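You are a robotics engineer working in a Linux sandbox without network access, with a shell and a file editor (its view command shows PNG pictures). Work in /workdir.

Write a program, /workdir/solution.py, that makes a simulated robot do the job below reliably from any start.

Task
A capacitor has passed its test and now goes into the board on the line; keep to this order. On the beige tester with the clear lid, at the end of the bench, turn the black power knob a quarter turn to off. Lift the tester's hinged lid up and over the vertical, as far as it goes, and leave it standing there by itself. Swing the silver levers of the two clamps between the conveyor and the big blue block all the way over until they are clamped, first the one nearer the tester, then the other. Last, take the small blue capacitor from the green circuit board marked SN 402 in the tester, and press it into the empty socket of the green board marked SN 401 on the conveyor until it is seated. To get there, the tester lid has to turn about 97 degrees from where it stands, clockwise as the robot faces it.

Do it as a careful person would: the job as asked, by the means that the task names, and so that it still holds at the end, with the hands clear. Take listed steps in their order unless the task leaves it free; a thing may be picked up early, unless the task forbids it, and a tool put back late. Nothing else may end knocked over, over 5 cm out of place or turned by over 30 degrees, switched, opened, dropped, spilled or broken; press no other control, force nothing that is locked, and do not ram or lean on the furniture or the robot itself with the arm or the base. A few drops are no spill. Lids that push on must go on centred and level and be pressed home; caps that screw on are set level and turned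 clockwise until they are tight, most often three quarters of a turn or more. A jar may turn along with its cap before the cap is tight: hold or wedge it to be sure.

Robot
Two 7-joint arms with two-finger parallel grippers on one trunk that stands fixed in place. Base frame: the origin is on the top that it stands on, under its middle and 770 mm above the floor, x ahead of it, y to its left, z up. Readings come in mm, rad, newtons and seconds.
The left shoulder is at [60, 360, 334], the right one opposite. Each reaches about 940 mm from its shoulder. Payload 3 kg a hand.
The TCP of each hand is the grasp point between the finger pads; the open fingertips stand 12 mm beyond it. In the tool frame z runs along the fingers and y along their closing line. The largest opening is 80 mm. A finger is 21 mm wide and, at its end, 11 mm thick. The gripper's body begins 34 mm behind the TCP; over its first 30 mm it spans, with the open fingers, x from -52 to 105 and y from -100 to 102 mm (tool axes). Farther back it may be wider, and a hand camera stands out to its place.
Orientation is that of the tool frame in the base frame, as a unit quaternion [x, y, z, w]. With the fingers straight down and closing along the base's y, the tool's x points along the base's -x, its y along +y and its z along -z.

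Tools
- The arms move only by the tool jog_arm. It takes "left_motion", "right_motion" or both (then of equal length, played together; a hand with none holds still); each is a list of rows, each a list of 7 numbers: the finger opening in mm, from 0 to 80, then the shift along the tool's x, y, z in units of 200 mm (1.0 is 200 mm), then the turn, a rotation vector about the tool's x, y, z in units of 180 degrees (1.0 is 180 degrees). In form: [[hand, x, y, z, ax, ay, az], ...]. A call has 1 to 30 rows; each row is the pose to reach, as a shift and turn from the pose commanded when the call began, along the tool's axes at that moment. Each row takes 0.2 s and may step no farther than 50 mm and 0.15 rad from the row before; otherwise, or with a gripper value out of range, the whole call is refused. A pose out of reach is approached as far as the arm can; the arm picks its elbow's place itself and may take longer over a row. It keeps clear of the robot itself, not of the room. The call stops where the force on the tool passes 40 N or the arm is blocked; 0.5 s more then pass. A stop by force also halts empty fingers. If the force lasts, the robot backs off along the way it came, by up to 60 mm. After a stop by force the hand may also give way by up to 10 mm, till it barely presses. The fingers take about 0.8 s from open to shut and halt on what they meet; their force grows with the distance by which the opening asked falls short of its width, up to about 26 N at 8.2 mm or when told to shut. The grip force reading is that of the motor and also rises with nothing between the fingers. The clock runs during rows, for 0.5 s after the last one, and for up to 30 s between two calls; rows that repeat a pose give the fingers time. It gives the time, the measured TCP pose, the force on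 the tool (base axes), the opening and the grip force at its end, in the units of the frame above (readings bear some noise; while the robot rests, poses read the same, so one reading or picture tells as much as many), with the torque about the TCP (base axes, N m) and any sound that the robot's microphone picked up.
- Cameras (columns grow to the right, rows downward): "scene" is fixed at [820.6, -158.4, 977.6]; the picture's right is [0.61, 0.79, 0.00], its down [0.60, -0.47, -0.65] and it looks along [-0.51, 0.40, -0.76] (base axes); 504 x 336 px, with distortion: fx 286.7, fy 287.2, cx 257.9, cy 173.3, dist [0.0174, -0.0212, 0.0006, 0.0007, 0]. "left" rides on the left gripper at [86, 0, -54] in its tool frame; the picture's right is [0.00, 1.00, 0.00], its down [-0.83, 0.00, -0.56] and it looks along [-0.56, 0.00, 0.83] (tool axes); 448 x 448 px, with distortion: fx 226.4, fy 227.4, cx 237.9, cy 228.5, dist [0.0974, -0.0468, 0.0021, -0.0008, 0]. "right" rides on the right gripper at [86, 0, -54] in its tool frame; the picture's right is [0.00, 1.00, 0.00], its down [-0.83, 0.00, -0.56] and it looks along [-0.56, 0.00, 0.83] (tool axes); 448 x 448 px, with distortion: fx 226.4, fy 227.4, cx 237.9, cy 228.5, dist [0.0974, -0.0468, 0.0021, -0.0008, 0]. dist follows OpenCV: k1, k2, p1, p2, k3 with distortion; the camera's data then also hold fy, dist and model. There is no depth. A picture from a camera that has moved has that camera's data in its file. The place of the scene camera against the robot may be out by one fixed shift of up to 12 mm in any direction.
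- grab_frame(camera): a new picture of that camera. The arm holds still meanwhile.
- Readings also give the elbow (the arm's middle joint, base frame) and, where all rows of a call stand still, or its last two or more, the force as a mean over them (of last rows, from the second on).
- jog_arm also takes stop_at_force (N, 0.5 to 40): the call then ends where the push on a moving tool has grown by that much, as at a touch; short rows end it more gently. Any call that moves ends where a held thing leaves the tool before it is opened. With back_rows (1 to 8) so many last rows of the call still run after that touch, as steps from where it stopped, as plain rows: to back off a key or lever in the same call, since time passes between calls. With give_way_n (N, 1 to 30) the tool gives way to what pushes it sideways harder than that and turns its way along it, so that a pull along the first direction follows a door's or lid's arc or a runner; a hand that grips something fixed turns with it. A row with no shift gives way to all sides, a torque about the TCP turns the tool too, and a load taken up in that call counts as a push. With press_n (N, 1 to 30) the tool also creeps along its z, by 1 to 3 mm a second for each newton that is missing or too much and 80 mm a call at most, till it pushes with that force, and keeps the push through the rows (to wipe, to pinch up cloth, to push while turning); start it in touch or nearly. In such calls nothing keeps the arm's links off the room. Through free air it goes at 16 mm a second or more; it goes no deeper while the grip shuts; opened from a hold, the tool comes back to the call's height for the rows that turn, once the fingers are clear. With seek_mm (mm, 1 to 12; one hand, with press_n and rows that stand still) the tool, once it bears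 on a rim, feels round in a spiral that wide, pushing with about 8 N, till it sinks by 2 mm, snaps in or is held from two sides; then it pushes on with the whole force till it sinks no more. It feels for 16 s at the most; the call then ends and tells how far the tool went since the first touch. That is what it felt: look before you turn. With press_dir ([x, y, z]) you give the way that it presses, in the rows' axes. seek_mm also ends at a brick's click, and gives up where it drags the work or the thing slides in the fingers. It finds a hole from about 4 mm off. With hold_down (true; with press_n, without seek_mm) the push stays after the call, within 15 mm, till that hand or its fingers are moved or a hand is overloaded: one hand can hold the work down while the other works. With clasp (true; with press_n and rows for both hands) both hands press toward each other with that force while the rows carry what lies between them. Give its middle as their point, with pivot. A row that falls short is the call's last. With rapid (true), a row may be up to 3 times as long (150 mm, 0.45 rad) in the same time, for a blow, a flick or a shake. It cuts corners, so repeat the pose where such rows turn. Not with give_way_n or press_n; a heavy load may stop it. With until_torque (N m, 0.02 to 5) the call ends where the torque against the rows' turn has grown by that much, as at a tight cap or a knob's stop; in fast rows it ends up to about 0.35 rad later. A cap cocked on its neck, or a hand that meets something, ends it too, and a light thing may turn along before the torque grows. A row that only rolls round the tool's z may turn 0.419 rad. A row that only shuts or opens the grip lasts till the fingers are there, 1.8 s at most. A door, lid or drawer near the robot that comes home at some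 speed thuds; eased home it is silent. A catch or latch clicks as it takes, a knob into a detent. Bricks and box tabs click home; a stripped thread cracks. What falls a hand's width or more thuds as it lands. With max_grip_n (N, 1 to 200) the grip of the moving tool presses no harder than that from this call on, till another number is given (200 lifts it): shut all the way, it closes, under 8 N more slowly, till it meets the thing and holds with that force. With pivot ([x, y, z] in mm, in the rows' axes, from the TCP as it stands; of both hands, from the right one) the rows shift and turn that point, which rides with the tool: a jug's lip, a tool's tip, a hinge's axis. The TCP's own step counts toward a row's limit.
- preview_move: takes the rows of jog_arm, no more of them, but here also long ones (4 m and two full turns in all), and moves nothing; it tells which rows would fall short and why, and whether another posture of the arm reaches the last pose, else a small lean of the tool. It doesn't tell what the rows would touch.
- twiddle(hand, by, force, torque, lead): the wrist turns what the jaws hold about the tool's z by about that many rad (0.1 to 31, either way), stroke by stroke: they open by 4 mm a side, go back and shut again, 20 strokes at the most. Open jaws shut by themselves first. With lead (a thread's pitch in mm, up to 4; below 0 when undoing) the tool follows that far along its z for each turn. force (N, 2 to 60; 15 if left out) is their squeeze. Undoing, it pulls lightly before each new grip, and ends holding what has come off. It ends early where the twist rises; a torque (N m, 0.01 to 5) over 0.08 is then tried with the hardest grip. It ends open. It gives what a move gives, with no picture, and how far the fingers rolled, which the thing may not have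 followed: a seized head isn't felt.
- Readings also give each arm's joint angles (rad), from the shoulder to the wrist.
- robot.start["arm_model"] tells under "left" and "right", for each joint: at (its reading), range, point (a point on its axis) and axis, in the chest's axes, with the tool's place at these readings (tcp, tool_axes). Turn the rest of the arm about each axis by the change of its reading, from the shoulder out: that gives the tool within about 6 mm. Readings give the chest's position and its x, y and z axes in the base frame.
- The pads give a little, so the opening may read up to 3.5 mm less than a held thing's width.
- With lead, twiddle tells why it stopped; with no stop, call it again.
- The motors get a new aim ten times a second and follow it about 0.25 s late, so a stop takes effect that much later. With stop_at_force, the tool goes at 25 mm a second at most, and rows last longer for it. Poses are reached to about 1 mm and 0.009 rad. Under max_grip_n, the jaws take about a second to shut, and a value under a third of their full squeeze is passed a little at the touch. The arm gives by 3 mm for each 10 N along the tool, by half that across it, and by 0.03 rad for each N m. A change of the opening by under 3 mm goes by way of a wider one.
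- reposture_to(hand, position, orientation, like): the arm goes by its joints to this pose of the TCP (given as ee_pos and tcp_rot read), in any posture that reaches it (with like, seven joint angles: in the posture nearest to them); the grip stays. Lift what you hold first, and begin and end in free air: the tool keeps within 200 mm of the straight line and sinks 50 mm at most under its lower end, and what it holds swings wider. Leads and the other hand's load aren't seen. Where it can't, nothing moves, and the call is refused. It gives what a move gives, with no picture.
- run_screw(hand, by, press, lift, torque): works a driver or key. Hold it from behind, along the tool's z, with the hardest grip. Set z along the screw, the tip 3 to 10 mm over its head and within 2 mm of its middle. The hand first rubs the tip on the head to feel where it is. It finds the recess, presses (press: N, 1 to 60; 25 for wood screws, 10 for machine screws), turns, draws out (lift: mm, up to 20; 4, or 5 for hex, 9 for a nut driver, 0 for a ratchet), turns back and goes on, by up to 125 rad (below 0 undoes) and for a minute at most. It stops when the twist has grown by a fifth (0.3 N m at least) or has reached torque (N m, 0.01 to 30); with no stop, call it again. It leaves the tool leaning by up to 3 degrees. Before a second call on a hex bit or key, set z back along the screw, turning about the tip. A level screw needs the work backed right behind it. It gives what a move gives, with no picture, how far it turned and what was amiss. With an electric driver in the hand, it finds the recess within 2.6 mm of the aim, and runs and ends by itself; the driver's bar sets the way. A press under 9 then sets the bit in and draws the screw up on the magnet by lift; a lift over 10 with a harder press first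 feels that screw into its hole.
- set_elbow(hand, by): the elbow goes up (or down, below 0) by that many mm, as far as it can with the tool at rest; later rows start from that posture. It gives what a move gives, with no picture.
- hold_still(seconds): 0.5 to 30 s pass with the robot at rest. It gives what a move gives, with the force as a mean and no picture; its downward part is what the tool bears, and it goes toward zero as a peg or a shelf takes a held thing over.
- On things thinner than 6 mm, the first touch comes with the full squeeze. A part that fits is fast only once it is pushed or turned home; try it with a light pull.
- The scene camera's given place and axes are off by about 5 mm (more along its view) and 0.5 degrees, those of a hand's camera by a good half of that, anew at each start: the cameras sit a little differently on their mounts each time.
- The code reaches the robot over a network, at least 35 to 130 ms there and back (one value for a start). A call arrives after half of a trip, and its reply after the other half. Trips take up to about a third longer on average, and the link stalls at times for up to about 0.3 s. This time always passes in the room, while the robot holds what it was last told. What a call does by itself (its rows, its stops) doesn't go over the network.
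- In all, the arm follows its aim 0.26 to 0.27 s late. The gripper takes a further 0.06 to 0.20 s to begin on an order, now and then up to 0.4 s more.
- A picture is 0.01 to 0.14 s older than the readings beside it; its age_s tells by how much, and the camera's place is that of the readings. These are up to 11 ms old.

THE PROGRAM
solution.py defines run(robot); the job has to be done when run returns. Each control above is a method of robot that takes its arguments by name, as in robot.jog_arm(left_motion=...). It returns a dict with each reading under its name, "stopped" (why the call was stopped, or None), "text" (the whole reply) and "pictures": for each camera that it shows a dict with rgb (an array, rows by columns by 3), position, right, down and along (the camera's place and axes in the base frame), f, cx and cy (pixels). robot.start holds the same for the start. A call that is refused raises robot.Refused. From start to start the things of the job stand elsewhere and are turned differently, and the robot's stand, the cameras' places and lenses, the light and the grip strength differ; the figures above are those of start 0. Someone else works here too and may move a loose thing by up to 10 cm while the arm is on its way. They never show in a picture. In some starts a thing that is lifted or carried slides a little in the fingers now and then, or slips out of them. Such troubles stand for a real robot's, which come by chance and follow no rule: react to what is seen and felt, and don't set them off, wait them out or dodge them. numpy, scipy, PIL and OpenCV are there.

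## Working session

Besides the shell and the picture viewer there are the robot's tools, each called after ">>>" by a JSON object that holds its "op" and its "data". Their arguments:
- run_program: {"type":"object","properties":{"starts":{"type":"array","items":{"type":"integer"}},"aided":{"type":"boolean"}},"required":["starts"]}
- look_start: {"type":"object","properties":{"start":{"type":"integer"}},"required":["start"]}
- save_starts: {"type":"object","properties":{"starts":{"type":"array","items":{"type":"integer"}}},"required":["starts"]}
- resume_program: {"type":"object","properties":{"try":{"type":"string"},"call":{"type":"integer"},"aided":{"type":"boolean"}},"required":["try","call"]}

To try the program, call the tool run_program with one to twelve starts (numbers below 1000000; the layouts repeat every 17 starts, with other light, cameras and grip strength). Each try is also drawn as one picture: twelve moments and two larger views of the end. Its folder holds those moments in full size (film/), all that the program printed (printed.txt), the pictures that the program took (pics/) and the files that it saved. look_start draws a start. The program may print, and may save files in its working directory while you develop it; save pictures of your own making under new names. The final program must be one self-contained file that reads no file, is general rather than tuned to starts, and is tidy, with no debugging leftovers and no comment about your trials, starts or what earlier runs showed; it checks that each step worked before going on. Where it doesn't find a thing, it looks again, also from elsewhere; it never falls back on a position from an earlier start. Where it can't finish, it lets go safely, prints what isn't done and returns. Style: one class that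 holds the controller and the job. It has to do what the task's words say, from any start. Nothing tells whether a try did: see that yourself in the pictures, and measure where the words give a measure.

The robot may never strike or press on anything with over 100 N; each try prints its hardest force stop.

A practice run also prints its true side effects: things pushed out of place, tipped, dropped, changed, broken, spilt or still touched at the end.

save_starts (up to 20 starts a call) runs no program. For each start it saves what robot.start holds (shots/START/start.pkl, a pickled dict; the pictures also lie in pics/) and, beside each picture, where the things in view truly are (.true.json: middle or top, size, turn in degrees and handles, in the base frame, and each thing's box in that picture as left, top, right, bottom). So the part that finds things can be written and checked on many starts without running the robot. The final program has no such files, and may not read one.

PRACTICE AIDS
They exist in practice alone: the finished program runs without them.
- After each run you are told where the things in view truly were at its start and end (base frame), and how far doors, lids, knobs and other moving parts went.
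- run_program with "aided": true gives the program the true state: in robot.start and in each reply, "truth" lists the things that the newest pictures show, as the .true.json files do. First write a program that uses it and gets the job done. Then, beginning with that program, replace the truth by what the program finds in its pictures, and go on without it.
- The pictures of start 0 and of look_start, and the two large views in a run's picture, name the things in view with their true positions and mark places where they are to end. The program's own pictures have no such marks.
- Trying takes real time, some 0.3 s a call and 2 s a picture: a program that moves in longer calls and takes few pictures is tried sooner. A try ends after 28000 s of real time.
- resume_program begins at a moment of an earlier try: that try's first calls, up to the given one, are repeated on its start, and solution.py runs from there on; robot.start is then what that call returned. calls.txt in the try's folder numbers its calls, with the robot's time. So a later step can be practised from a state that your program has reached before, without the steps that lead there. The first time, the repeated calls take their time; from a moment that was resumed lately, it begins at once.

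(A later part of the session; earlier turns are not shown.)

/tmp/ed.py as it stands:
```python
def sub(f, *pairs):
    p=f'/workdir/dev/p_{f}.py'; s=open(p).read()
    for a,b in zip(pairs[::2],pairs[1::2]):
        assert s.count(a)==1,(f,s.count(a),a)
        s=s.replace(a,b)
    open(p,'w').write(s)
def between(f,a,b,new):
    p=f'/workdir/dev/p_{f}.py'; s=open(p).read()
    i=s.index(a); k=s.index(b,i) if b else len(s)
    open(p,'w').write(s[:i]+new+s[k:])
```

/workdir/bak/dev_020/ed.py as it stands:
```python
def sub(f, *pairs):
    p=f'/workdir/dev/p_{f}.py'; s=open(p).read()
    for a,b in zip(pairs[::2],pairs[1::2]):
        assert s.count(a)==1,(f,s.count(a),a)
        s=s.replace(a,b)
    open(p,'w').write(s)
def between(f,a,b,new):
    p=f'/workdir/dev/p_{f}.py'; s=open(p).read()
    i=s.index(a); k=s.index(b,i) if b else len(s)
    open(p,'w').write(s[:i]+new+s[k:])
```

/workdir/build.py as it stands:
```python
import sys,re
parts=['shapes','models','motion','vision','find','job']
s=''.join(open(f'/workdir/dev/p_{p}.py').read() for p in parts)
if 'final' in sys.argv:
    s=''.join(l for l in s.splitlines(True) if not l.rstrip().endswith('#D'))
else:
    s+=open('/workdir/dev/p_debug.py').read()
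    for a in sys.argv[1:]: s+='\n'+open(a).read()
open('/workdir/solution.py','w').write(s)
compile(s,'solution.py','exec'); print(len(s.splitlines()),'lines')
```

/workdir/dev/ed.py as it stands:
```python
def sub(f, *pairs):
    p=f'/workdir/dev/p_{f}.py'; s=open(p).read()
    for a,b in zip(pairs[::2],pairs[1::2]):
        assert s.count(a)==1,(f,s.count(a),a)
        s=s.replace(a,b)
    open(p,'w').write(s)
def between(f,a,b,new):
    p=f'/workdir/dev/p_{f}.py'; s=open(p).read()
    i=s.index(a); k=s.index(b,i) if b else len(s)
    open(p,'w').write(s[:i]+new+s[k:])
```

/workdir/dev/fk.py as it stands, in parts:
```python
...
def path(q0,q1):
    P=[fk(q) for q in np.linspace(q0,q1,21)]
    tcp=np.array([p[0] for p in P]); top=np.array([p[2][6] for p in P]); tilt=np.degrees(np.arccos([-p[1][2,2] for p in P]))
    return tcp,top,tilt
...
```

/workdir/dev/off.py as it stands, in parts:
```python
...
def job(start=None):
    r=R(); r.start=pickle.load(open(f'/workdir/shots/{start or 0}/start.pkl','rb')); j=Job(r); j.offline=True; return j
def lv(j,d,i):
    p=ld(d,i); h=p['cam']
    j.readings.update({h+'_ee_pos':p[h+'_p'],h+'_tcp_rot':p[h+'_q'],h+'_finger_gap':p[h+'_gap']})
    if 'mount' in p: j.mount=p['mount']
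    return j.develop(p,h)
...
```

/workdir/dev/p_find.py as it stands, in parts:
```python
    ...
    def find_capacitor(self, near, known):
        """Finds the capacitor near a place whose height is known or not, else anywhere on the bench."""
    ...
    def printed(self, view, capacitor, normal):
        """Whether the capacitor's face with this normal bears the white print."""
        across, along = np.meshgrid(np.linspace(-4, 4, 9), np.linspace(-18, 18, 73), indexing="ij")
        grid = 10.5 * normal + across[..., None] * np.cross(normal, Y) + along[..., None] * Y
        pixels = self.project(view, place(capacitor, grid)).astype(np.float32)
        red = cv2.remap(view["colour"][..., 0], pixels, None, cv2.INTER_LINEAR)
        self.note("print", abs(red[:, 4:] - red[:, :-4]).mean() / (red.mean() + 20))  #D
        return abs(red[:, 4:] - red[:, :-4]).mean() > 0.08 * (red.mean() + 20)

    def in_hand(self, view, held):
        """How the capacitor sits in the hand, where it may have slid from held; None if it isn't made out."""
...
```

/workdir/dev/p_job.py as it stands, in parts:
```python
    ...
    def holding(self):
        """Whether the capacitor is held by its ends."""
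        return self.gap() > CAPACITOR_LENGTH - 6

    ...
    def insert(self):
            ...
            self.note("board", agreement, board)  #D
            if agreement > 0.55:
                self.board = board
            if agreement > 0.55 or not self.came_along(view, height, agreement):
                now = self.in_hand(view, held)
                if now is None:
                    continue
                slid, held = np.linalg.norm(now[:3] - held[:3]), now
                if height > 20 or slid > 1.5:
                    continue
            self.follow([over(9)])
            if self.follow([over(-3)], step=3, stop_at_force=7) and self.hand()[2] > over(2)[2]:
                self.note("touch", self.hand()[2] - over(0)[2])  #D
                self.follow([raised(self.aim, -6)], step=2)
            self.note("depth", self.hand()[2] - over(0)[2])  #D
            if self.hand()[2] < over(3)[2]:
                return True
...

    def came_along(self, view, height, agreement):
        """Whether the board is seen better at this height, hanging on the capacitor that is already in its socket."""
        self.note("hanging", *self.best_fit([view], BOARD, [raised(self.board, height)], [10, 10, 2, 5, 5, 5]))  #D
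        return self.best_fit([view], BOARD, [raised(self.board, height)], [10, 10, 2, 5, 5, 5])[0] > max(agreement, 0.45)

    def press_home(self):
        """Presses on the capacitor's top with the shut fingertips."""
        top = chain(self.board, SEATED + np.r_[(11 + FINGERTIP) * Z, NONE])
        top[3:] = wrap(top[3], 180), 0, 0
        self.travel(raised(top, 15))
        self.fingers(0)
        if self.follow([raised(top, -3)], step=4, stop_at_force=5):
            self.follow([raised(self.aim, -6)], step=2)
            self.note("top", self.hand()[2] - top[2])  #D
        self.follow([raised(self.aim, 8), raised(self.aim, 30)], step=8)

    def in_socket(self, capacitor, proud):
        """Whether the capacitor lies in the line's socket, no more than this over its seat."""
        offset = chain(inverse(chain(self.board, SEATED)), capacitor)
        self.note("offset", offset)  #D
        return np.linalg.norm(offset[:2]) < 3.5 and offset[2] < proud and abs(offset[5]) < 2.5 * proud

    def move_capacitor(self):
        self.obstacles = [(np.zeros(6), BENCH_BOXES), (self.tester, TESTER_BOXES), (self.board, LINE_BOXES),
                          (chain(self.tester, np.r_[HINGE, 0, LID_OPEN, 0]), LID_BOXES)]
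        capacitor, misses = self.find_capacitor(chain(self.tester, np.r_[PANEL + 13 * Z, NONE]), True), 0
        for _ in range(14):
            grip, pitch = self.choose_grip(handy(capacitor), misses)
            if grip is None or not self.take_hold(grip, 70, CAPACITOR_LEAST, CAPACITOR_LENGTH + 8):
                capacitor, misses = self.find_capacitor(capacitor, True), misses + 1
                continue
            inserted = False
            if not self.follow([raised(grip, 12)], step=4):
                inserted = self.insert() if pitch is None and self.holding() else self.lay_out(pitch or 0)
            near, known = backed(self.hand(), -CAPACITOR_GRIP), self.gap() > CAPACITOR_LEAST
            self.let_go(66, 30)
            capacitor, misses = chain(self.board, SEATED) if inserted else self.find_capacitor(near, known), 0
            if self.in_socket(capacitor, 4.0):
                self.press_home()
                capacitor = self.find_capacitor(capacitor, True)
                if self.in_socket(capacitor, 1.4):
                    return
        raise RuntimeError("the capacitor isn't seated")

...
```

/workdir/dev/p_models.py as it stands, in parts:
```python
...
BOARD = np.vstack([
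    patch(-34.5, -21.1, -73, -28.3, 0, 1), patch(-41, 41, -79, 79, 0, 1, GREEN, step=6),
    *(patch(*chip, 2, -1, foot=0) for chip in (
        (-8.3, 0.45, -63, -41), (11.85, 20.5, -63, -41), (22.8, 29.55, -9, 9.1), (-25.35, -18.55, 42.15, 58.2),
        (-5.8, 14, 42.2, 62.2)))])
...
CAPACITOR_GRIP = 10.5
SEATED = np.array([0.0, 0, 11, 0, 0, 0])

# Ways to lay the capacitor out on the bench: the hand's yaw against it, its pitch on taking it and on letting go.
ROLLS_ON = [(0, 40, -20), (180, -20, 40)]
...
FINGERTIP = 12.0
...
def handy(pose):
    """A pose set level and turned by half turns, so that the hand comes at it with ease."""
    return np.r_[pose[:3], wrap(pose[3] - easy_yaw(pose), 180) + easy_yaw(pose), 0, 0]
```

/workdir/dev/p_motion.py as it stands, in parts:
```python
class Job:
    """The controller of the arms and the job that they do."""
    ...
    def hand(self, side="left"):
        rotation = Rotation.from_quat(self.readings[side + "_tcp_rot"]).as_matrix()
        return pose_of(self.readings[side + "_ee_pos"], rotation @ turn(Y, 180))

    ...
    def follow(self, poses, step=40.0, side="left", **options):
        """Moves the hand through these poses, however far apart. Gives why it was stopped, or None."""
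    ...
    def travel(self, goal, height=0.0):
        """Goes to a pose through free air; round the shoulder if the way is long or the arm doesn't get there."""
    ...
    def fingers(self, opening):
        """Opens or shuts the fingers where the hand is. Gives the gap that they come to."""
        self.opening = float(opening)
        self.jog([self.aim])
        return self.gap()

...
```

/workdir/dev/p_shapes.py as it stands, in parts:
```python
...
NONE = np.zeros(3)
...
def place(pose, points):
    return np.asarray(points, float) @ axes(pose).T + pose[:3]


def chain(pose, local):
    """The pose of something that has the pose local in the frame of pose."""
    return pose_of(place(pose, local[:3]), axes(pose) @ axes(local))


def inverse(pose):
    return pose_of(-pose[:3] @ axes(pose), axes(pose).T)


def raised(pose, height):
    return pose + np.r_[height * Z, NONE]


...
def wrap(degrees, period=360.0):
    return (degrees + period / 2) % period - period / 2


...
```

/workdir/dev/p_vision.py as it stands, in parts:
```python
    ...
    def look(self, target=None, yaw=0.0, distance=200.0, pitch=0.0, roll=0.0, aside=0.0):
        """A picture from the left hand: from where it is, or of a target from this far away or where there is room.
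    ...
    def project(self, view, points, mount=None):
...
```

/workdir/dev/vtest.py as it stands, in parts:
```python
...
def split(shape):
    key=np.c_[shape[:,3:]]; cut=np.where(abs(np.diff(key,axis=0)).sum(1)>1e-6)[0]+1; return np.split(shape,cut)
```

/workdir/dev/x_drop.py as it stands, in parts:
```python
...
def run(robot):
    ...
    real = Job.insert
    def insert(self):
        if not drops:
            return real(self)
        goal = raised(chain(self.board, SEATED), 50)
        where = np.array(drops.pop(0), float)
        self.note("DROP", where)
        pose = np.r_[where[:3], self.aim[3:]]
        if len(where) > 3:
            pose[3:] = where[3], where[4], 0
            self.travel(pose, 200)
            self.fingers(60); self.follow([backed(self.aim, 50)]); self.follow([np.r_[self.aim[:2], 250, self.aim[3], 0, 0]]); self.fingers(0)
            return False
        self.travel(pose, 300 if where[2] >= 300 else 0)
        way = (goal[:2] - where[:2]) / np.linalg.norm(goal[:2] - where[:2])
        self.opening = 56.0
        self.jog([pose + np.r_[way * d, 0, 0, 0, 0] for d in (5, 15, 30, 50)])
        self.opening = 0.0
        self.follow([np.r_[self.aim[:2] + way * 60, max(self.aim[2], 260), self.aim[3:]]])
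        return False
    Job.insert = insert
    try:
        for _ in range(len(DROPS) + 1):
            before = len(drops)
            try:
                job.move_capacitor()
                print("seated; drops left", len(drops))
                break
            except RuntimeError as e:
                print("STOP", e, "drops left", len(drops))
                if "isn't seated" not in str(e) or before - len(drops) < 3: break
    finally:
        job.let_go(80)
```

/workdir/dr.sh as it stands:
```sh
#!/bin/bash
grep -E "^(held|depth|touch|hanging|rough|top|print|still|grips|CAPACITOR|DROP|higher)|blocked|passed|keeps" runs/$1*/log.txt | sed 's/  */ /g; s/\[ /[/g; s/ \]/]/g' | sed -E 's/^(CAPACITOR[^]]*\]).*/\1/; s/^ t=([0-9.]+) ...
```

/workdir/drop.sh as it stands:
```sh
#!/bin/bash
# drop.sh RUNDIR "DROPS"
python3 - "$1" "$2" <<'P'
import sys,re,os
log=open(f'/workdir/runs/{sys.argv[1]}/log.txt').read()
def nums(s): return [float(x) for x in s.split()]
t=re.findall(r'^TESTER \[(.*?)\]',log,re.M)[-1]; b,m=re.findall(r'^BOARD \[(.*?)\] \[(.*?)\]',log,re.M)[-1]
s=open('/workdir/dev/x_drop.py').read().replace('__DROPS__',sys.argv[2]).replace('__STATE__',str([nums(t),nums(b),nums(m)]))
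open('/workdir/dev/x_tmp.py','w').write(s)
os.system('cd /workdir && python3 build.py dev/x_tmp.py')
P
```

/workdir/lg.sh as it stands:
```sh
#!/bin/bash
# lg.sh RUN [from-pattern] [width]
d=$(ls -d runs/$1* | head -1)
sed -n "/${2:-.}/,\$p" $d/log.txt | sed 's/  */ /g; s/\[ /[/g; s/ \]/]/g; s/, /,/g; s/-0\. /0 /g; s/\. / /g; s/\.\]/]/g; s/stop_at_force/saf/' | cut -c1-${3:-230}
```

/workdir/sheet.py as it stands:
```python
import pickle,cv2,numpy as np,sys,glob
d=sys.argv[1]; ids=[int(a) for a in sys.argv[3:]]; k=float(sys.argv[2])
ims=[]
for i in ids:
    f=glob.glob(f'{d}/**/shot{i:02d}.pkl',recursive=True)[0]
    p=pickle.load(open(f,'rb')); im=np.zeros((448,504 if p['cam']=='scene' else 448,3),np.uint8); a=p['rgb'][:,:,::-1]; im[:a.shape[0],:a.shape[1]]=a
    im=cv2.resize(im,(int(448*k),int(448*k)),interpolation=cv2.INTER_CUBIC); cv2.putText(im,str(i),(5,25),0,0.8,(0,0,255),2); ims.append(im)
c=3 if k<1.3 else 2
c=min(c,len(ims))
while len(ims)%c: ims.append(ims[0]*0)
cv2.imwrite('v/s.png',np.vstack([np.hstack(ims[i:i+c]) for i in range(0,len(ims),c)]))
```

```bash
cd /workdir && ./lg.sh 025 "^touch" 190 | sed -E 's/ e \[[^]]*\]//; s/ J \[.*//' | head -30; n=$(ls runs/025_start36/*.pkl | wc -l); python3 sheet.py runs/025_start36 1 16 $((n-5)) $((n-4)) $((n-3)) $((n-2)) $((n-1))
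```

```text
touch 4.55
 t=395.8 l 5 [572.2 74.4 178.7 0.5 1.1 0.2] F [0.3,-0.8,2.8] T [-0.02,-0.04,-0.01] g 48.6 42.9
depth 0.05
 t=396.8 l 1 [572 74.1 177.6 0.6 0.9 0.7] F [0.0,-0.3,0.2] T [0.01,-0.01,-0.01] g 65.7 0.0
 t=398.2 l 4 [573 72.6 208.2 0.5 0.9 0.7] F [-0.3,-0.6,-0.2] T [0.04,0.0,-0.02] g 65.7 0.0
offset [0 0 0 0 0 0]
 t=399.8 l 5 [573.5 73.8 207.6 0 0 0.2] F [0.0,0.3,0.0] T [-0.04,-0.04,0.02] g 65.7 0.2
 t=401.2 l 1 [573.5 73.9 206.6 0 0 0.2] F [-0.3,-0.3,0.1] T [-0.03,0.02,-0.02] g 0.0 22.3
 t=402.8 l 7 [573.4 74.3 195.2 0 0 0.3] F [-0.2,0.7,1.1] T [0.06,-0.03,0.03] g 0.0 21.5 {'saf': 5} stopped in row 5 (left hand): the force on the tool changed by a
 t=404.4 l 5 [574.4 73.9 194.7 0.1 -0.1 0.3] F [-2.2,2.4,12.1] T [0.16,0.09,-0.01] g 0.0 21.8
top 3.69
 t=406.2 l 6 [574.1 75 218.8 0 0 0.2] F [0.1,1.1,0.4] T [0.03,0.04,-0.02] g 0.0 21.0
 t=408.6 l 9 [588.8 13.6 271.8 -25.1 -0.1 -0.1] F [0.6,0.5,0.2] T [-0.03,0.04,0.01] g 80.0 0.1
shot 27
 t=411.0 l 8 [613 97.9 274.3 -0.5 -0.3 -0.2] F [0.6,0.5,-0.2] T [0.03,-0.02,0.04] g 80.0 0.1
shot 28
CAPACITOR 0.83 [573.36 71.25 168.19 -1.25 0 2.82] [571.07 70.84 178.36 -0.38 0 0]
offset [-0.36 -2.43 0.17 -1.14 -0.09 2.9]
 t=412.1 l 1 [613 97.9 274.3 -0.5 -0.3 -0.2] F [0.5,-0.7,-1.2] T [0.01,-0.01,0.0] g 80.0 0.1
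 t=413.9 l 6 [613.6 97.5 335.4 -0.5 -0.3 -0.2] F [-0.4,-0.2,0.4] T [0.01,0.04,0.04] g 80.0 0.0
```

View /workdir/v/s.png

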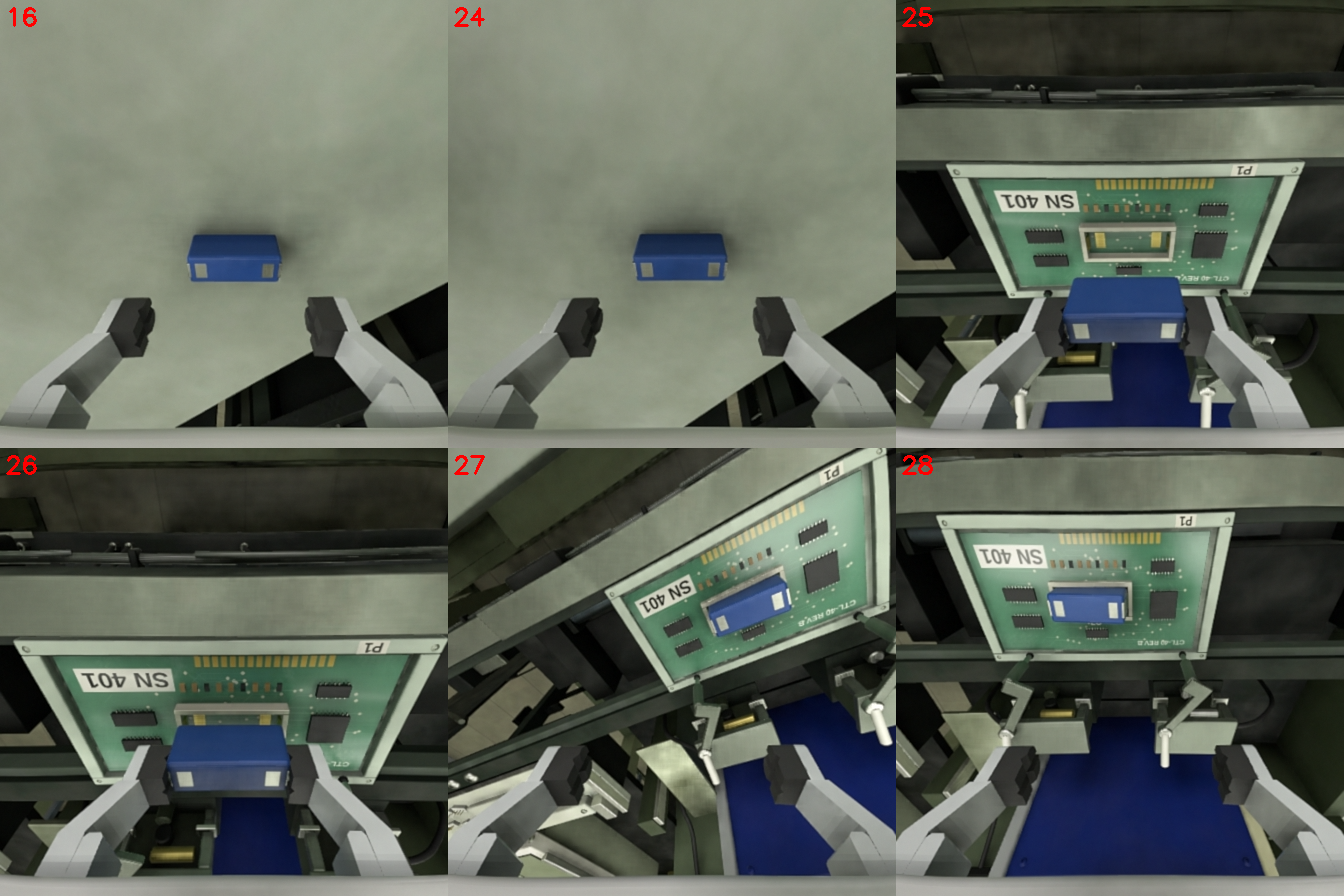

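```bash
cd /workdir && echo top: $(grep -h "^top" runs/*/log.txt | awk '{print $2}' | sort -n | tr '\n' ' '); echo depth: $(grep -h "^depth" runs/*/log.txt | awk '{print $2}' | sort -n | tr '\n' ' '); echo print: $(grep -h "^print" runs/*/log.txt | awk '{print $2}' | sort -n | uniq -c | tr -s ' \n' ' '); grep -h "^offset" runs/*/log.txt | sed 's/[][]/ /g' | awk '$2>-10 && $2<10 {print $2,$3,$4,$5,$7}' | tr '\n' ';'; grep -h -B1 "^top" runs/*/log.txt | grep -o "F \[[^]]*\]" | awk -F, '{print $3}' | tr -d ']' | sort -n | tr '\n' ' '; grep -c click runs/021*/log.txt; grep click runs/021_start36/log.txt | cut -c1-30
```

```text
top: -0.71 -0.65 -0.43 -0.41 -0.27 -0.22 -0.18 -0.13 -0.12 -0.05 -0.03 0.01 0.04 0.09 0.11 0.13 0.16 0.19 0.47 1.65 3.69 4.95
depth: -2.71 -0.51 -0.42 -0.31 -0.31 -0.22 -0.12 -0.09 -0.07 -0.02 0.02 0.02 0.04 0.05 0.07 0.19 0.2 0.22 0.28 0.29 0.38 0.57 0.6 0.68 0.7 1.13 1.15 2.09 3.29 3.55 4.71 5.17 5.54 5.56 5.64 5.82 5.91 7.66
print: 4 0.01 61 0.02 1 0.11 1 0.12 1 0.2 2 0.25 12 0.26 27 0.27 18 0.28 6 0.29 2 0.3 6 0.31 2 0.32 1 0.33 3 0.34 3 0.35 3 0.36 5 0.37 4 0.39 1 0.41
-0.34 -0.44 -0.02 -1.43 -1.22;-1.3 0.54 0.5 1.7 1.23;-0.95 1.75 0.54 -0.62 -2.19;-1.67 0.57 -0.19 -0.49 -0.98;0.4 1.94 2.13 0.09 -3.44;-0.13 -0.1 -0.15 0.52 1.49;0.53 -0.3 -0.49 -0.05 -0.06;0.35 -2.01 -0.95 -0.15 -0.65;-0.98 -1.77 -0.53 0.15 0.21;1.81 -0.43 0.34 1.17 2.36;-0.66 -0.29 -0.29 0.08 0.1;-0.08 0.26 -0.52 -0.34 -1.2;-1.81 -1.29 -0.7 0.18 0.16;0.1 0.03 0.25 0.21 0.8;0.22 0. -0.33 0.82 0.63;-0.83 1.58 -0.19 1.05 1.87;-0.23 -0.08 0.24 0.35 0.89;-0.12 -1. -1. 0.09 -0.98;1.7 -0.2 -0.6 -0.13 -1.25;0.11 1.82 0.37 0.13 0.26;-0.07 0.21 -0.98 0.16 -0.71;-0.01 -1.29 -0.31 0.34 0.85;-0.46 0.71 0.77 -0.4 -2.37;-0.62 1.46 -0.39 -0.58 -1.54;-1.28 0.55 -0.54 0.15 0.2;-0.42 -2.08 -0.18 0.63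 1.41;1.31 -0.57 0.72 -0.88 2.41;2.49 -1.76 4.32 -55.61 -0.33;-0. 0. 0. -0. 0.;-0.36 -2.43 0.17 -1.14 2.9; 9.9  10.6  11.3  11.5  11.7  11.8  12.0  12.1  12.1  12.3  12.3  12.5  12.7  12.7  12.7  12.8  13.0  13.2  13.5  13.9  14.4  17.2 runs/021_start36/log.txt:3
runs/021_start39/log.txt:3
runs/021_start40/log.txt:2
  t=34.0 l 24 [ 45.6 800.   82
  t=132.6 l 17 [684.5 125.4 21
  t=153.2 l 17 [684.5  -1.6 21
```

```bash
cd /workdir && f=$(grep -l "^top 1.65" runs/*/log.txt); echo $f; grep -E "^(top|depth|offset|touch)" $f | tr '\n' ';'; grep -l "^print 0.2$" runs/*/log.txt;  python3 build.py; cat > /tmp/pr.py <<'E'
exec(open('/workdir/dev/off.py').read())
import re,os
j=job(0); j.note=lambda *a:None
def val(view,cap,normal,L):
    across, along = np.meshgrid(np.linspace(-4, 4, 9), np.linspace(-L, L, 4*L+1), indexing="ij")
    grid = 10.5 * normal + across[..., None] * np.cross(normal, Y) + along[..., None] * Y
    pixels = j.project(view, place(cap, grid)).astype(np.float32)
    red = cv2.remap(view["colour"][..., 0], pixels, None, cv2.INTER_LINEAR)
    return round(float(abs(red[:, 4:] - red[:, :-4]).mean() / (red.mean() + 20)),2)
out=[]
for f in sorted(glob.glob('runs/*/log.txt')):
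    cap=None;n=0
    for l in open(f):
        if l.startswith('CAPACITOR'): cap=np.array([float(x) for x in re.findall(r'\[(.*?)\]',l)[0].split()])
        if l.startswith('shot'): sh=int(l.split()[1])
        if l.startswith('still') and float(l.split()[2])>0.4 and n<8:
            n+=1
            try: v=lv(j,os.path.dirname(f),sh)
            except Exception as e: continue
            c=handy(cap); out.append((f[5:16],sh,val(v,c,Z,18),val(v,c,Z,10),val(v,c,-X,10)))
print(' '.join(f"{a[0][:3]}:{a[2]}/{a[3]}/{a[4]}" for a in out))
E
python3 /tmp/pr.py
```

```text
runs/020_start39/log.txt
depth 1.15;top 1.65;offset [-0.46  0.71  0.77 -0.4  -0.08 -2.37];runs/019_start36/log.txt
971 linesTraceback (most recent call last):
  File "/tmp/pr.py", line 16, in <module>
    if l.startswith('still') and float(l.split()[2])>0.4 and n<8:
                                       ~~~~~~~~~^^^
IndexError: list index out of range
```

```bash
cd /workdir && sed -i "s/if l.startswith('still') and float(l.split()\[2\])>0.4/if l.startswith('still') and float(l.split()[-1])>0.4/" /tmp/pr.py && python3 /tmp/pr.py
```

```text
Traceback (most recent call last):
  File "/tmp/pr.py", line 16, in <module>
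    if l.startswith('still') and float(l.split()[-1])>0.4 and n<8:
                                 ~~~~~^^^^^^^^^^^^^^^
ValueError: could not convert string to float: 'still'
```

```bash
cd /workdir && sed -i "s/if l.startswith('still') and float(l.split()\[-1\])>0.4/if l.startswith('still there') and float(l.split()[-1])>0.4/" /tmp/pr.py && python3 /tmp/pr.py
```

```text
(no output)
```

```bash
cd /workdir && cat dev/cam.py | grep -A8 "def ld"; sed -i "s/except Exception as e: continue/except Exception as e: print(repr(e)); break/" /tmp/pr.py && python3 /tmp/pr.py | sort | uniq -c | head -3
```

```text
def ld(d,i): return pickle.load(open(f'/workdir/runs/{d}/shot{i:02d}.pkl','rb'))
def fix(p,c):
    q=dict(p); R=Rm(p); q['position']=p['position']+c[:3]@R; R2=Rot.from_rotvec(np.radians(c[3:6])).as_matrix()@R
    q['right'],q['down'],q['along']=R2
    if len(c)>6: q['f']=p['f']+c[6]; q['fy']=p['fy']+c[6]; q['cx']=p['cx']+c[7]; q['cy']=p['cy']+c[8]
    return q
def med(P,*a,**k): return np.median([ortho(p,*a,**k) for p in P],0).astype(np.uint8)
def oo(P,cx,cy,x0,x1,y0,y1,z,k,g=5):
    Q=[dict(p,position=p['position']-[cx,cy,0]) for p in P]
      1 
     25 FileNotFoundError(2, 'No such file or directory')
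```

```bash
cd /workdir && sed -i "s/lv(j,os.path.dirname(f),sh)/lv(j,f.split('\/')[1],sh)/" /tmp/pr.py && python3 /tmp/pr.py
```

```text
015:0.35/0.47/0.01 015:0.31/0.41/0.01 015:0.36/0.47/0.01 015:0.35/0.49/0.02 015:0.37/0.5/0.02 015:0.39/0.52/0.01 015:0.37/0.48/0.02 015:0.41/0.51/0.01 015:0.3/0.41/0.02 015:0.39/0.54/0.02 017:0.34/0.46/0.01 017:0.39/0.53/0.02 017:0.36/0.49/0.01 019:0.31/0.42/0.01 019:0.2/0.27/0.02 019:0.35/0.45/0.02 020:0.31/0.42/0.01 020:0.39/0.51/0.02 020:0.34/0.43/0.02 021:0.31/0.43/0.02 021:0.33/0.44/0.02 021:0.37/0.51/0.02 022:0.32/0.42/0.02 022:0.36/0.48/0.02 022:0.37/0.5/0.01 022:0.01/0.01/0.39 022:0.02/0.02/0.32 022:0.02/0.02/0.31 022:0.02/0.02/0.32 022:0.02/0.02/0.3 023:0.32/0.42/0.01 023:0.29/0.4/0.01 024:0.31/0.43/0.02 024:0.3/0.42/0.01 025:0.31/0.42/0.02 025:0.37/0.5/0.01 025:0.11/0.02/0.01 025:0.12/0.02/0.02
```

```bash
cd /workdir && cat > /tmp/e.py <<'E'
exec(open('/workdir/dev/ed.py').read())
sub('find','np.linspace(-18, 18, 73)','np.linspace(-10, 10, 41)','> 0.08 * (red.mean() + 20)','> 0.1 * (red.mean() + 20)',
 '''Whether the capacitor's face with this normal bears the white print.''','''Whether the middle of the capacitor's face with this normal bears the white print.''')
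between('job','    def press_home(self):','    def move_capacitor','''    def press_home(self):
        """Presses on the capacitor's top with the shut fingertips. Tells whether it is felt to be down on its seat."""
        top = chain(self.board, SEATED + np.r_[(11 + FINGERTIP) * Z, NONE])
        top[3:] = wrap(top[3], 180), 0, 0
        self.travel(raised(top, 15))
        self.fingers(0)
        home = False
        if self.follow([raised(top, -3)], step=4, stop_at_force=5):
            self.follow([raised(self.aim, -6)], step=2)
            self.note("top", self.hand()[2] - top[2])  #D
            home = self.hand()[2] < top[2] + 2
        self.follow([raised(self.aim, 8), raised(self.aim, 30)], step=8)
        return home

    def in_socket(self, capacitor):
        offset = chain(inverse(chain(self.board, SEATED)), capacitor)
        self.note("offset", offset)  #D
        return np.linalg.norm(offset[:2]) < 4 and offset[2] < 3.5 and abs(wrap(offset[3], 180)) < 6

''')
sub('job','''            if self.in_socket(capacitor, 4.0):
                self.press_home()
                capacitor = self.find_capacitor(capacitor, True)
                if self.in_socket(capacitor, 1.4):
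                    return
''','''            if self.in_socket(capacitor):
                home = self.press_home()
                capacitor = self.find_capacitor(capacitor, True)
                if home and self.in_socket(capacitor):
                    return
''')
E
python3 /tmp/e.py; ./drop.sh 021_start36 "[(260,100,45,-50,55),(260,100,35,-50,-35),(574,74,195)]"
```

```text
1019 lines
```

>>> {"op": "resume_program", "data": {"try": "021_start36", "call": 77}}

```text
start 36: the program ran to its end; ended at 407 s after 149 calls; force stops 0; side effects: none; picture: runs/026_start36/film.png
truly, at the start (base frame, mm): tester power switch middle [45.0, 800.0, 70.0], turned to 90.0 degrees (shut 0.0, open 90.0); tester lid middle [200.0, 710.0, 94.0], turned to -0.0 degrees (shut 0.0, open 100.0); left swing clamp middle [664.0, 151.0, 199.0], turned to 0.0 degrees (shut 0.0, open 58.0); right swing clamp middle [664.0, 23.0, 198.0], turned to 0.0 degrees (shut 0.0, open 58.0); blue capacitor middle [42.0, 710.0, 73.0], turned -90.0 degrees; board SN 401 socket top [574.0, 74.0, 157.0], turned -90.0 degrees; circuit board middle [574.0, 74.0, 159.0], turned -90.0 degrees; board carrier middle [574.0, 74.0, 156.0], turned -90.0 degrees; circuit board middle [42.0, 710.0, 64.0], turned -90.0 degrees; test button middle [48.0, 615.0, 65.0], slid to -0.0 (shut 0.0, open 3.0); board tester cord middle [207.0, 936.0, 10.0]; board tester plug middle [338.0, 980.0, 95.0], turned -90.0 degrees
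truly, at the end (base frame, mm): tester power switch middle [45.0, 800.0, 70.0], turned to 0.0 degrees (shut 0.0, open 90.0); tester lid middle [326.0, 710.0, 152.0], turned to 99.9 degrees (shut 0.0, open 100.0); left swing clamp middle [644.0, 137.0, 199.0], turned to 58.0 degrees (shut 0.0, open 58.0); right swing clamp middle [644.0, 9.0, 198.0], turned to 58.0 degrees (shut 0.0, open 58.0); blue capacitor middle [574.0, 73.0, 168.0], turned -90.0 degrees; board SN 401 socket top [575.0, 73.0, 157.0], turned -90.0 degrees; left clamp piston middle [618.0, 142.0, 169.0], slid to 1.6 (shut 0.0, open 4.0); circuit board middle [575.0, 73.0, 159.0], turned -90.0 degrees; right clamp piston middle [618.0, 15.0, 169.0], slid to 1.6 (shut 0.0, open 4.0); board carrier middle [574.0, 73.0, 156.0], turned -90.0 degrees; board carrier middle [574.0, -426.0, 156.0], turned -90.0 degrees; small pin header middle [675.0, -358.0, 165.0], turned -115.0 degrees; small pin header middle [678.0, -382.0, 165.0], turned -68.0 degrees; small pin header middle [675.0, -430.0, 165.0], turned -74.0 degrees; small pin header middle [681.0, -406.0, 165.0], turned -71.0 degrees; lamp switch middle [330.0, -495.0, 65.0], turned to 0.0 degrees (shut 0.0, open 90.0)
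truly, parts that move: tester power switch turns from 0 (shut) to 90 (open) degrees: 90 at the start, -0 to 90 on the way, 0 at the end; tester lid turns from 0 (shut) to 100 (open) degrees: -0 at the start, -0 to 99.9 on the way, 99.9 at the end; left swing clamp turns from 0 (shut) to 58 (open) degrees: 0 at the start, 0 to 58 on the way, 58 at the end; right swing clamp turns from 0 (shut) to 58 (open) degrees: 0 at the start, 0 to 58 on the way, 58 at the end; test button slides from 0 (shut) to 3 (open) mm: -0 at the start, -0 to -0 on the way, -0 at the end; left clamp piston slides from 0 (shut) to 4 (open) mm: 1.6 at the start, 1.6 to 1.6 on the way, 1.6 at the end; left socket contact slides from 0 (shut) to 2 (open) mm: -0 at the start, -0 to 0.5 on the way, 0.5 at the end; lamp switch turns from 0 (shut) to 90 (open) degrees: 0 at the start, 0 to 0 on the way, 0 at the end
seated; drops left 0
```

```bash
cd /workdir && ./dr.sh 026; grep -c REFUSED runs/026*/log.txt
```

```text
 C 0.87 [49.74 710.1 73.86 3.67 0. 0.57];st 1.0;pr 0.44;
DROP [260. 100. 45. -50. 55.];rough [267.84 75.45 60. -50.44 0. 0.] [278.28 76.82 17.93 -47.96 0. 0.];
 C 0.84 [279.1 75.87 9.76 -48.77 0. 1.6];st 1.0;pr 0.02;pr 0.02;grips 33 [283.55 70.79 20.81 -48.77 40. 0.] -20;
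 C 0.86 [248.17 34.11 8.92 -56.99 0. 1.31];st 1.0;pr 0.02;pr 0.02;grips 34 [251.85 28.45 19.96 -56.99 40. 0.] -20;
 C 0.97 [244.91 38.71 10.93 -60.54 0. -1.5];st 1.0;pr 0.47;
DROP [260. 100. 35. -50. -35.];higher 220.0;higher 240.0;higher 260.0;higher 280.0;higher 300.0;higher 320.0;higher 339.85;rough [329.34 2.4 60. -54.5 0. 0.] [351.53 -10.98 18.7 -55.1 0. 0.];
 C 0.98 [352.99 -12.49 10.4 -54.18 0. -0.99];st 1.0;pr 0.51;
DROP [574. 74. 195.];higher 215.0;rough [619.44 36.59 60. -29.14 0. 0.] [548.45 26.62 176.92 -28.69 0. 0.];
 C 0.93 [549.42 26.92 170.41 -26.17 0. 6.38];st 0.94;pr 0.37;held 0.87 [-0.04 -0.02 -13.3 0.09 -0.33 0.63];held 1.0 [-0.11 0.21 -13.53 -0.01 -0.1 0.41];depth -0.04;top -0.61;
 C 0.97 [573.61 73. 167.42 -0.39 0. -1.48];
1
```

```bash
cd /workdir && echo $(for f in runs/0{15,17,19,20,21,25,26}*/log.txt; do sed -n '/^still there/,$p' $f | grep "^board" | awk '{print $2}'; done | sort -n | tr '\n' ' '); cat > /tmp/e.py <<'E'
exec(open('/workdir/dev/ed.py').read())
s=open('/workdir/dev/x_drop.py').read()
s=s.replace('''    Job.insert = insert
''','''    Job.insert = insert
    offsets = list(globals().get("OFFSETS", []))
    fit = Job.best_fit
    def best_fit(self, views, shape, guesses, leeway):
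        a, pose = fit(self, views, shape, guesses, leeway)
        if shape is BOARD and leeway[2] == 0 and offsets and a > 0.55:
            self.note("top OFFSET", offsets[0])
            pose = pose + np.r_[offsets.pop(0), 0, 0, 0, 0]
        return a, pose
    Job.best_fit = best_fit
''')
open('/workdir/dev/x_drop.py','w').write(s)
E
python3 /tmp/e.py; ./drop.sh 021_start40 "[]; OFFSETS=[(0,0),(0,3),(3,0),(0,-2.2),(-2.2,0),(1.5,1.5)]"; grep -n -m3 "reposture" runs/021_start40/calls.txt; grep -n reposture runs/021_start40/calls.txt | tail -2;  grep -B3 -m3 -A0 "reposture" runs/021_start40/calls.txt | tail -5
```

```text
0.14 0.15 0.2 0.21 0.22 0.23 0.24 0.26 0.27 0.28 0.28 0.54 0.56 0.56 0.57 0.58 0.6 0.62 0.63 0.63 0.66 0.66 0.68 0.68 0.69 0.69 0.7 0.7 0.7 0.7 0.7 0.7 0.71 0.73 0.74 0.74 0.74 0.75 0.76 0.77 0.78 0.78 0.78 0.78 0.79 0.79 0.8 0.81 0.81 0.81 0.82 0.82 0.82 0.83 0.83 0.84 0.84 0.84 0.84 0.84
1028 lines
33:33 77.8 s reposture_to
34:34 79.3 s reposture_to
96:96 188.7 s reposture_to
96:96 188.7 s reposture_to
97:97 190.1 s reposture_to
--
93 182.8 s jog_arm
94 182.9 s grab_frame
95 184.4 s jog_arm
96 188.7 s reposture_to
```

>>> {"op": "resume_program", "data": {"try": "021_start40", "call": 94}}

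```text
start 40: the program ran to its end; ended at 281 s after 68 calls; force stops 0; side effects: none; picture: runs/027_start40/film.png
truly, at the start (base frame, mm): tester power switch middle [-5.0, 800.0, 70.0], turned to 90.0 degrees (shut 0.0, open 90.0); tester lid middle [150.0, 710.0, 94.0], turned to -0.0 degrees (shut 0.0, open 100.0); left swing clamp middle [614.0, 151.0, 199.0], turned to 0.0 degrees (shut 0.0, open 58.0); right swing clamp middle [614.0, 23.0, 198.0], turned to 0.0 degrees (shut 0.0, open 58.0); blue capacitor middle [-15.0, 710.0, 73.0], turned -90.0 degrees; board SN 401 socket top [524.0, 74.0, 157.0], turned -90.0 degrees; circuit board middle [524.0, 74.0, 159.0], turned -90.0 degrees; board carrier middle [524.0, 74.0, 156.0], turned -90.0 degrees; circuit board middle [-15.0, 710.0, 64.0], turned -90.0 degrees; test button middle [-2.0, 615.0, 65.0], slid to -0.0 (shut 0.0, open 3.0); board tester plug middle [288.0, 980.0, 95.0], turned -90.0 degrees
truly, at the end (base frame, mm): tester power switch middle [-5.0, 800.0, 70.0], turned to -0.0 degrees (shut 0.0, open 90.0); tester lid middle [276.0, 710.0, 152.0], turned to 100.0 degrees (shut 0.0, open 100.0); left swing clamp middle [594.0, 137.0, 199.0], turned to 58.0 degrees (shut 0.0, open 58.0); right swing clamp middle [594.0, 9.0, 198.0], turned to 58.0 degrees (shut 0.0, open 58.0); blue capacitor middle [524.0, 72.0, 168.0], turned -90.0 degrees; board SN 401 socket top [524.0, 72.0, 157.0], turned -90.0 degrees; left clamp piston middle [568.0, 142.0, 169.0], slid to 1.6 (shut 0.0, open 4.0); left socket contact middle [524.0, 99.0, 159.0], slid to 0.5 (shut 0.0, open 2.0); circuit board middle [524.0, 72.0, 159.0], turned -90.0 degrees; right clamp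 piston middle [568.0, 15.0, 169.0], slid to 1.6 (shut 0.0, open 4.0); board carrier middle [524.0, 73.0, 156.0], turned -90.0 degrees; board carrier middle [524.0, -426.0, 156.0], turned -90.0 degrees; small pin header middle [625.0, -358.0, 165.0], turned -115.0 degrees; small pin header middle [628.0, -382.0, 165.0], turned -68.0 degrees; small pin header middle [631.0, -406.0, 165.0], turned -71.0 degrees; small pin header middle [625.0, -430.0, 165.0], turned -74.0 degrees
truly, parts that move: tester power switch turns from 0 (shut) to 90 (open) degrees: 90 at the start, 0 to 90 on the way, -0 at the end; tester lid turns from 0 (shut) to 100 (open) degrees: -0 at the start, -0 to 100 on the way, 100 at the end; left swing clamp turns from 0 (shut) to 58 (open) degrees: 0 at the start, 0 to 58 on the way, 58 at the end; right swing clamp turns from 0 (shut) to 58 (open) degrees: 0 at the start, 0 to 58 on the way, 58 at the end; test button slides from 0 (shut) to 3 (open) mm: -0 at the start, -0 to -0 on the way, -0 at the end; lamp switch turns from 0 (shut) to 90 (open) degrees: 0 at the start, 0 to 0 on the way, 0 at the end; main switch turns from 0 (shut) to 90 (open) degrees: 90 at the start, 90 to 90 on the way, 90 at the end; left clamp piston slides from 0 (shut) to 4 (open) mm: 1.6 at the start, 1.6 to 1.6 on the way, 1.6 at the end
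seated; drops left 0
```

```bash
cd /workdir && ./dr.sh 027; ./lg.sh 027 "still there" 170 | sed -E 's/ e \[[^]]*\]//; s/ J \[.*//; s/ T \[[^]]*\]//' | grep -E "^ t=|^board" | sed -n 4,50p | cut -c1-110
```

```text
 C 0.93 [-4.45 709.83 73.79 4.28 0. -0.82];st 1.0;pr 0.49;top OFFSET (0, 0);held 0.88 [1.1 -0.47 -10.84 0.05 0.02 -0.84];top OFFSET (0, 3);held 1.0 [1.26 -0.53 -11.01 -0.11 0.08 -1.14];touch 5.37;depth 4.97;top OFFSET (3, 0);held 1.0 [0.84 -0.36 -10.84 -0.04 -0.01 -1.05];touch 6.14;depth 5.54;top OFFSET (0, -2.2);held 1.0 [1.01 -0.46 -10.71 -0.14 -0.05 -1.14];touch 6.27;depth 5.87;top OFFSET (-2.2, 0);held 1.0 [1.09 -0.68 -10.94 -0.22 0.05 -1.03];touch 5.74;depth 5.54;top OFFSET (1.5, 1.5);held 1.0 [1.4 -0.4 -10.79 -0.16 -0.02 -0.94];touch 5.69;depth 5.49;held 1.0 [1. -0.35 -10.67 -0.03 0.17 -1.];depth 0.32;top -0.11;
 C 0.9 [524.16 71.81 167.17 -0.41 0. -1.91];
 t=206.7 l 1 [-4.5 710.1 84.5 4.1 0 0.1] F [-0.2,0.2,0.4] g 48.8 36.6
 t=208.3 l 5 [-4.5 710.2 96.7 4.1 0 0.1] F [-0.5,0.0,0.6] g 48.8 37.0
 t=210.7 l 9 [-4.4 709.6 320.2 4.1 0 0.1] F [0.0,0.2,-0.8] g 48.8 37.0
 t=213.2 l 1 [266.4 501.4 320.1 2.1 0 -0] F [-0.3,-0.7,0.2] g 48.8 36.7 REPOSTURE
 t=215.8 l 1 [273 228.8 319.8 0.2 0 -0] F [-0.7,-1.1,0.1] g 48.8 36.9 REPOSTURE
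 t=218.2 l 1 [524.7 72.6 320.1 -0.3 -0.1 -0.1] F [0.7,-0.4,-0.5] g 48.8 37.1 REPOSTURE
 t=220.3 l 7 [523.5 73.5 218.2 0.2 0.3 -0.1] F [-0.1,0.4,-0.4] g 48.8 37.2
board 0.81 [524.5 72.82 156.61 -0.07 0.09 -0.02]
 t=222.2 l 5 [522.8 73.4 190.5 0.2 0.3 1] F [0.3,-0.4,-0.2] g 48.8 36.6
board 0.68 [524.22 76.01 156.61 0.08 0.09 -0.02]
 t=223.9 l 3 [522.9 77.2 187.6 0.3 -0.1 0.9] F [0.5,0.7,1.0] g 48.8 36.7
 t=225.2 l 6 [522.9 76.9 184 0.2 -0.1 1.1] F [-0.5,0.0,0.8] g 48.8 36.6 {'saf': 7} stopped in row 4 (left hand
 t=226.9 l 5 [523.3 76.4 183.6 0.3 -0.3 1.6] F [-0.9,1.2,12.3] g 48.8 36.6
 t=228.1 l 3 [522.8 76.5 189.7 0.2 -0.3 1.6] F [-0.3,-0.8,0.6] g 48.8 37.1
 t=229.7 l 5 [522.9 75.5 190.5 0.2 0.2 1.1] F [-0.1,0.1,-0.2] g 48.8 37.3
board 0.78 [526.58 72.91 156.61 0 0.09 -0.02]
 t=231.6 l 3 [525.9 72.7 187.2 0.2 0.2 1.1] F [0.4,0.3,0.6] g 48.8 36.8
 t=232.8 l 6 [526 72.6 184.6 0.2 0.2 1.1] F [0.5,0.2,1.5] g 48.8 37.0 {'saf': 7} stopped in row 3 (left hand):
 t=234.4 l 5 [526.6 71.6 184 0.2 -0.2 0.7] F [-1.1,3.0,11.7] g 48.8 37.1
 t=235.6 l 3 [526.3 71.8 189.4 0.2 -0.2 0.7] F [0.5,0.0,-0.7] g 48.8 36.5
 t=237.3 l 5 [525.5 72.9 190.3 -0.3 0.3 0.8] F [0.1,0.2,-1.3] g 48.8 36.7
board 0.6 [523.88 70.51 156.61 0.17 0.09 -0.02]
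 t=238.9 l 3 [523.2 70.6 186.7 0.2 0.3 1.3] F [0.4,0.8,-0.6] g 48.8 37.5
 t=240.0 l 6 [523.1 70.3 184.6 0.2 0.3 1.3] F [0.2,-0.2,1.7] g 48.8 36.7 {'saf': 7} stopped in row 3 (left han
 t=241.6 l 5 [523.3 70.6 184.2 0.2 0 0.8] F [-1.1,1.2,9.8] g 48.8 36.7
 t=242.8 l 3 [522.7 71.5 190.2 0.2 0 0.8] F [-0.2,0.2,-0.1] g 48.8 36.9
 t=244.5 l 5 [522.7 71.5 190.3 0.2 0 0.7] F [0.0,0.3,-0.5] g 48.8 36.8
board 0.75 [521.66 72.26 156.61 0.13 0.09 -0.02]
 t=246.1 l 3 [520.3 72.5 187.4 0.2 0 0.7] F [0.6,-0.5,0.1] g 48.8 37.4
 t=247.4 l 6 [521 72.9 184.3 0.2 0 0.7] F [0.3,-0.4,0.3] g 48.8 36.4 {'saf': 7} stopped in row 4 (left hand): 
 t=249.0 l 5 [521.2 72.5 184.1 0.2 -0.1 0.6] F [-0.7,1.4,11.9] g 48.8 37.0
 t=250.2 l 3 [520.6 72.3 189.6 0.2 -0.5 0.7] F [0.5,-0.2,-0.4] g 48.8 36.7
 t=251.9 l 5 [520.1 72.4 190.5 0.2 0.1 1.1] F [-0.7,-0.7,-0.5] g 48.8 36.9
board 0.62 [526 74 156.61 0.16 0.09 -0.02]
 t=253.3 l 3 [523.5 74 187.7 0.2 0.1 1.1] F [-0.3,-0.6,-0.3] g 48.8 36.5
 t=254.8 l 7 [524.3 73.9 184.1 0.2 0.1 1.1] F [0.4,0.8,1.6] g 48.8 37.2 {'saf': 7} stopped in row 4 (left hand
 t=256.4 l 5 [524.8 73.7 183.9 0.3 -0.2 1.4] F [-0.9,-1.2,12.2] g 48.8 36.4
 t=257.6 l 3 [524.6 74 189.3 0.3 -0.2 1.4] F [-0.2,-0.4,0.3] g 48.8 36.6
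 t=259.3 l 5 [524.7 74.3 190.6 0.3 -0.2 0.9] F [-0.3,0.1,-0.4] g 48.8 36.9
board 0.61 [524.43 72.26 156.61 0.15 0.09 -0.02]
 t=261.0 l 3 [523.6 73.1 187.2 0.3 -0.2 0.9] F [0.2,-0.9,-0.1] g 48.8 36.4
 t=262.5 l 6 [523.5 72.4 178.6 0.3 -0.1 0.8] F [-0.4,0.5,1.0] g 48.8 36.8 {'saf': 7} stopped in row 5 (left ha
 t=263.6 l 1 [523.5 72.4 178.5 0.3 -0.1 0.8] F [0.4,-0.7,-0.1] g 66.1 0.0
 t=265.0 l 4 [523.5 72.2 208.2 0.3 -0.2 0.8] F [0.6,-0.5,0.3] g 66.1 0.1
 t=266.7 l 5 [524.8 72.3 205.3 0.3 -0.1 0.3] F [0.4,0.4,0.0] g 66.1 0.3
 t=268.1 l 1 [524.8 72.3 205.3 0.3 -0.1 0.3] F [0.2,0.6,0.0] g 0.0 27.1
 t=269.9 l 7 [524.6 72.5 190.7 0.3 -0.1 0.3] F [-0.2,-0.5,0.7] g 0.0 26.2 {'saf': 5} stopped in row 6 (left ha
```

```bash
cd /workdir && cat > /tmp/e.py <<'E'
exec(open('/workdir/dev/ed.py').read())
between('job','    def insert(self):','    def came_along','''    def insert(self):
        """Carries the capacitor to the socket, lines it up by eye and pushes it in. Tells whether it went in."""
        def over(height, shift=(0, 0)):
            return chain(chain(self.board, SEATED + np.r_[shift, height, NONE]), inverse(held))

        held = np.r_[-CAPACITOR_GRIP * Z, NONE]
        for height, shift in [(40, None), *((12, shift) for shift in PROBES)]:
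            if self.holding():
                self.travel(over(height))
            if not self.holding():
                return False
            view = self.look()
            agreement, board = self.best_fit([view], BOARD, [self.board], [5, 5, 0, 2, 0, 0])
            self.note("board", agreement, board)  #D
            if agreement > 0.55:
                self.board = board
            if agreement > 0.55 or not self.came_along(view, height, agreement):
                now = self.in_hand(view, held)
                if now is None:
                    continue
                slid, held = np.linalg.norm(now[:3] - held[:3]), now
                if shift is None or slid > 1.5:
                    continue
            if self.push_in(over(0, shift or (0, 0))):
                return True
        return False

    def push_in(self, goal):
        """Pushes the held capacitor down to this pose of the hand; backs off a rim. Tells whether it got there."""
        self.follow([raised(goal, 9)])
        if self.follow([raised(goal, -3)], step=3, stop_at_force=7) and self.hand()[2] > goal[2] + 2:
            self.note("touch", self.hand()[2] - goal[2])  #D
            self.follow([raised(self.aim, -6)], step=2)
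        self.note("depth", self.hand()[2] - goal[2])  #D
        if self.hand()[2] < goal[2] + 3:
            return True
        self.follow([raised(self.hand(), 6)])
        return False

''')
sub('job','''[(40, None), *((12, shift) for shift in PROBES)]''','''[(40, (0, 0)), *((12, shift) for shift in PROBES)]''','if shift is None or slid','if height > 20 or slid','over(0, shift or (0, 0))','over(0, shift)')
sub('models','''SEATED = np.array([0.0, 0, 11, 0, 0, 0])
''','''SEATED = np.array([0.0, 0, 11, 0, 0, 0])
PROBES = [(0, 0), (0, 0), (0, 0), (0.8, 0), (-0.8, 0), (0, 0.8), (0, -0.8), (0, 0)]     # aims about the socket's middle
''')
E
python3 /tmp/e.py; python3 build.py
```

```text
980 lines
```

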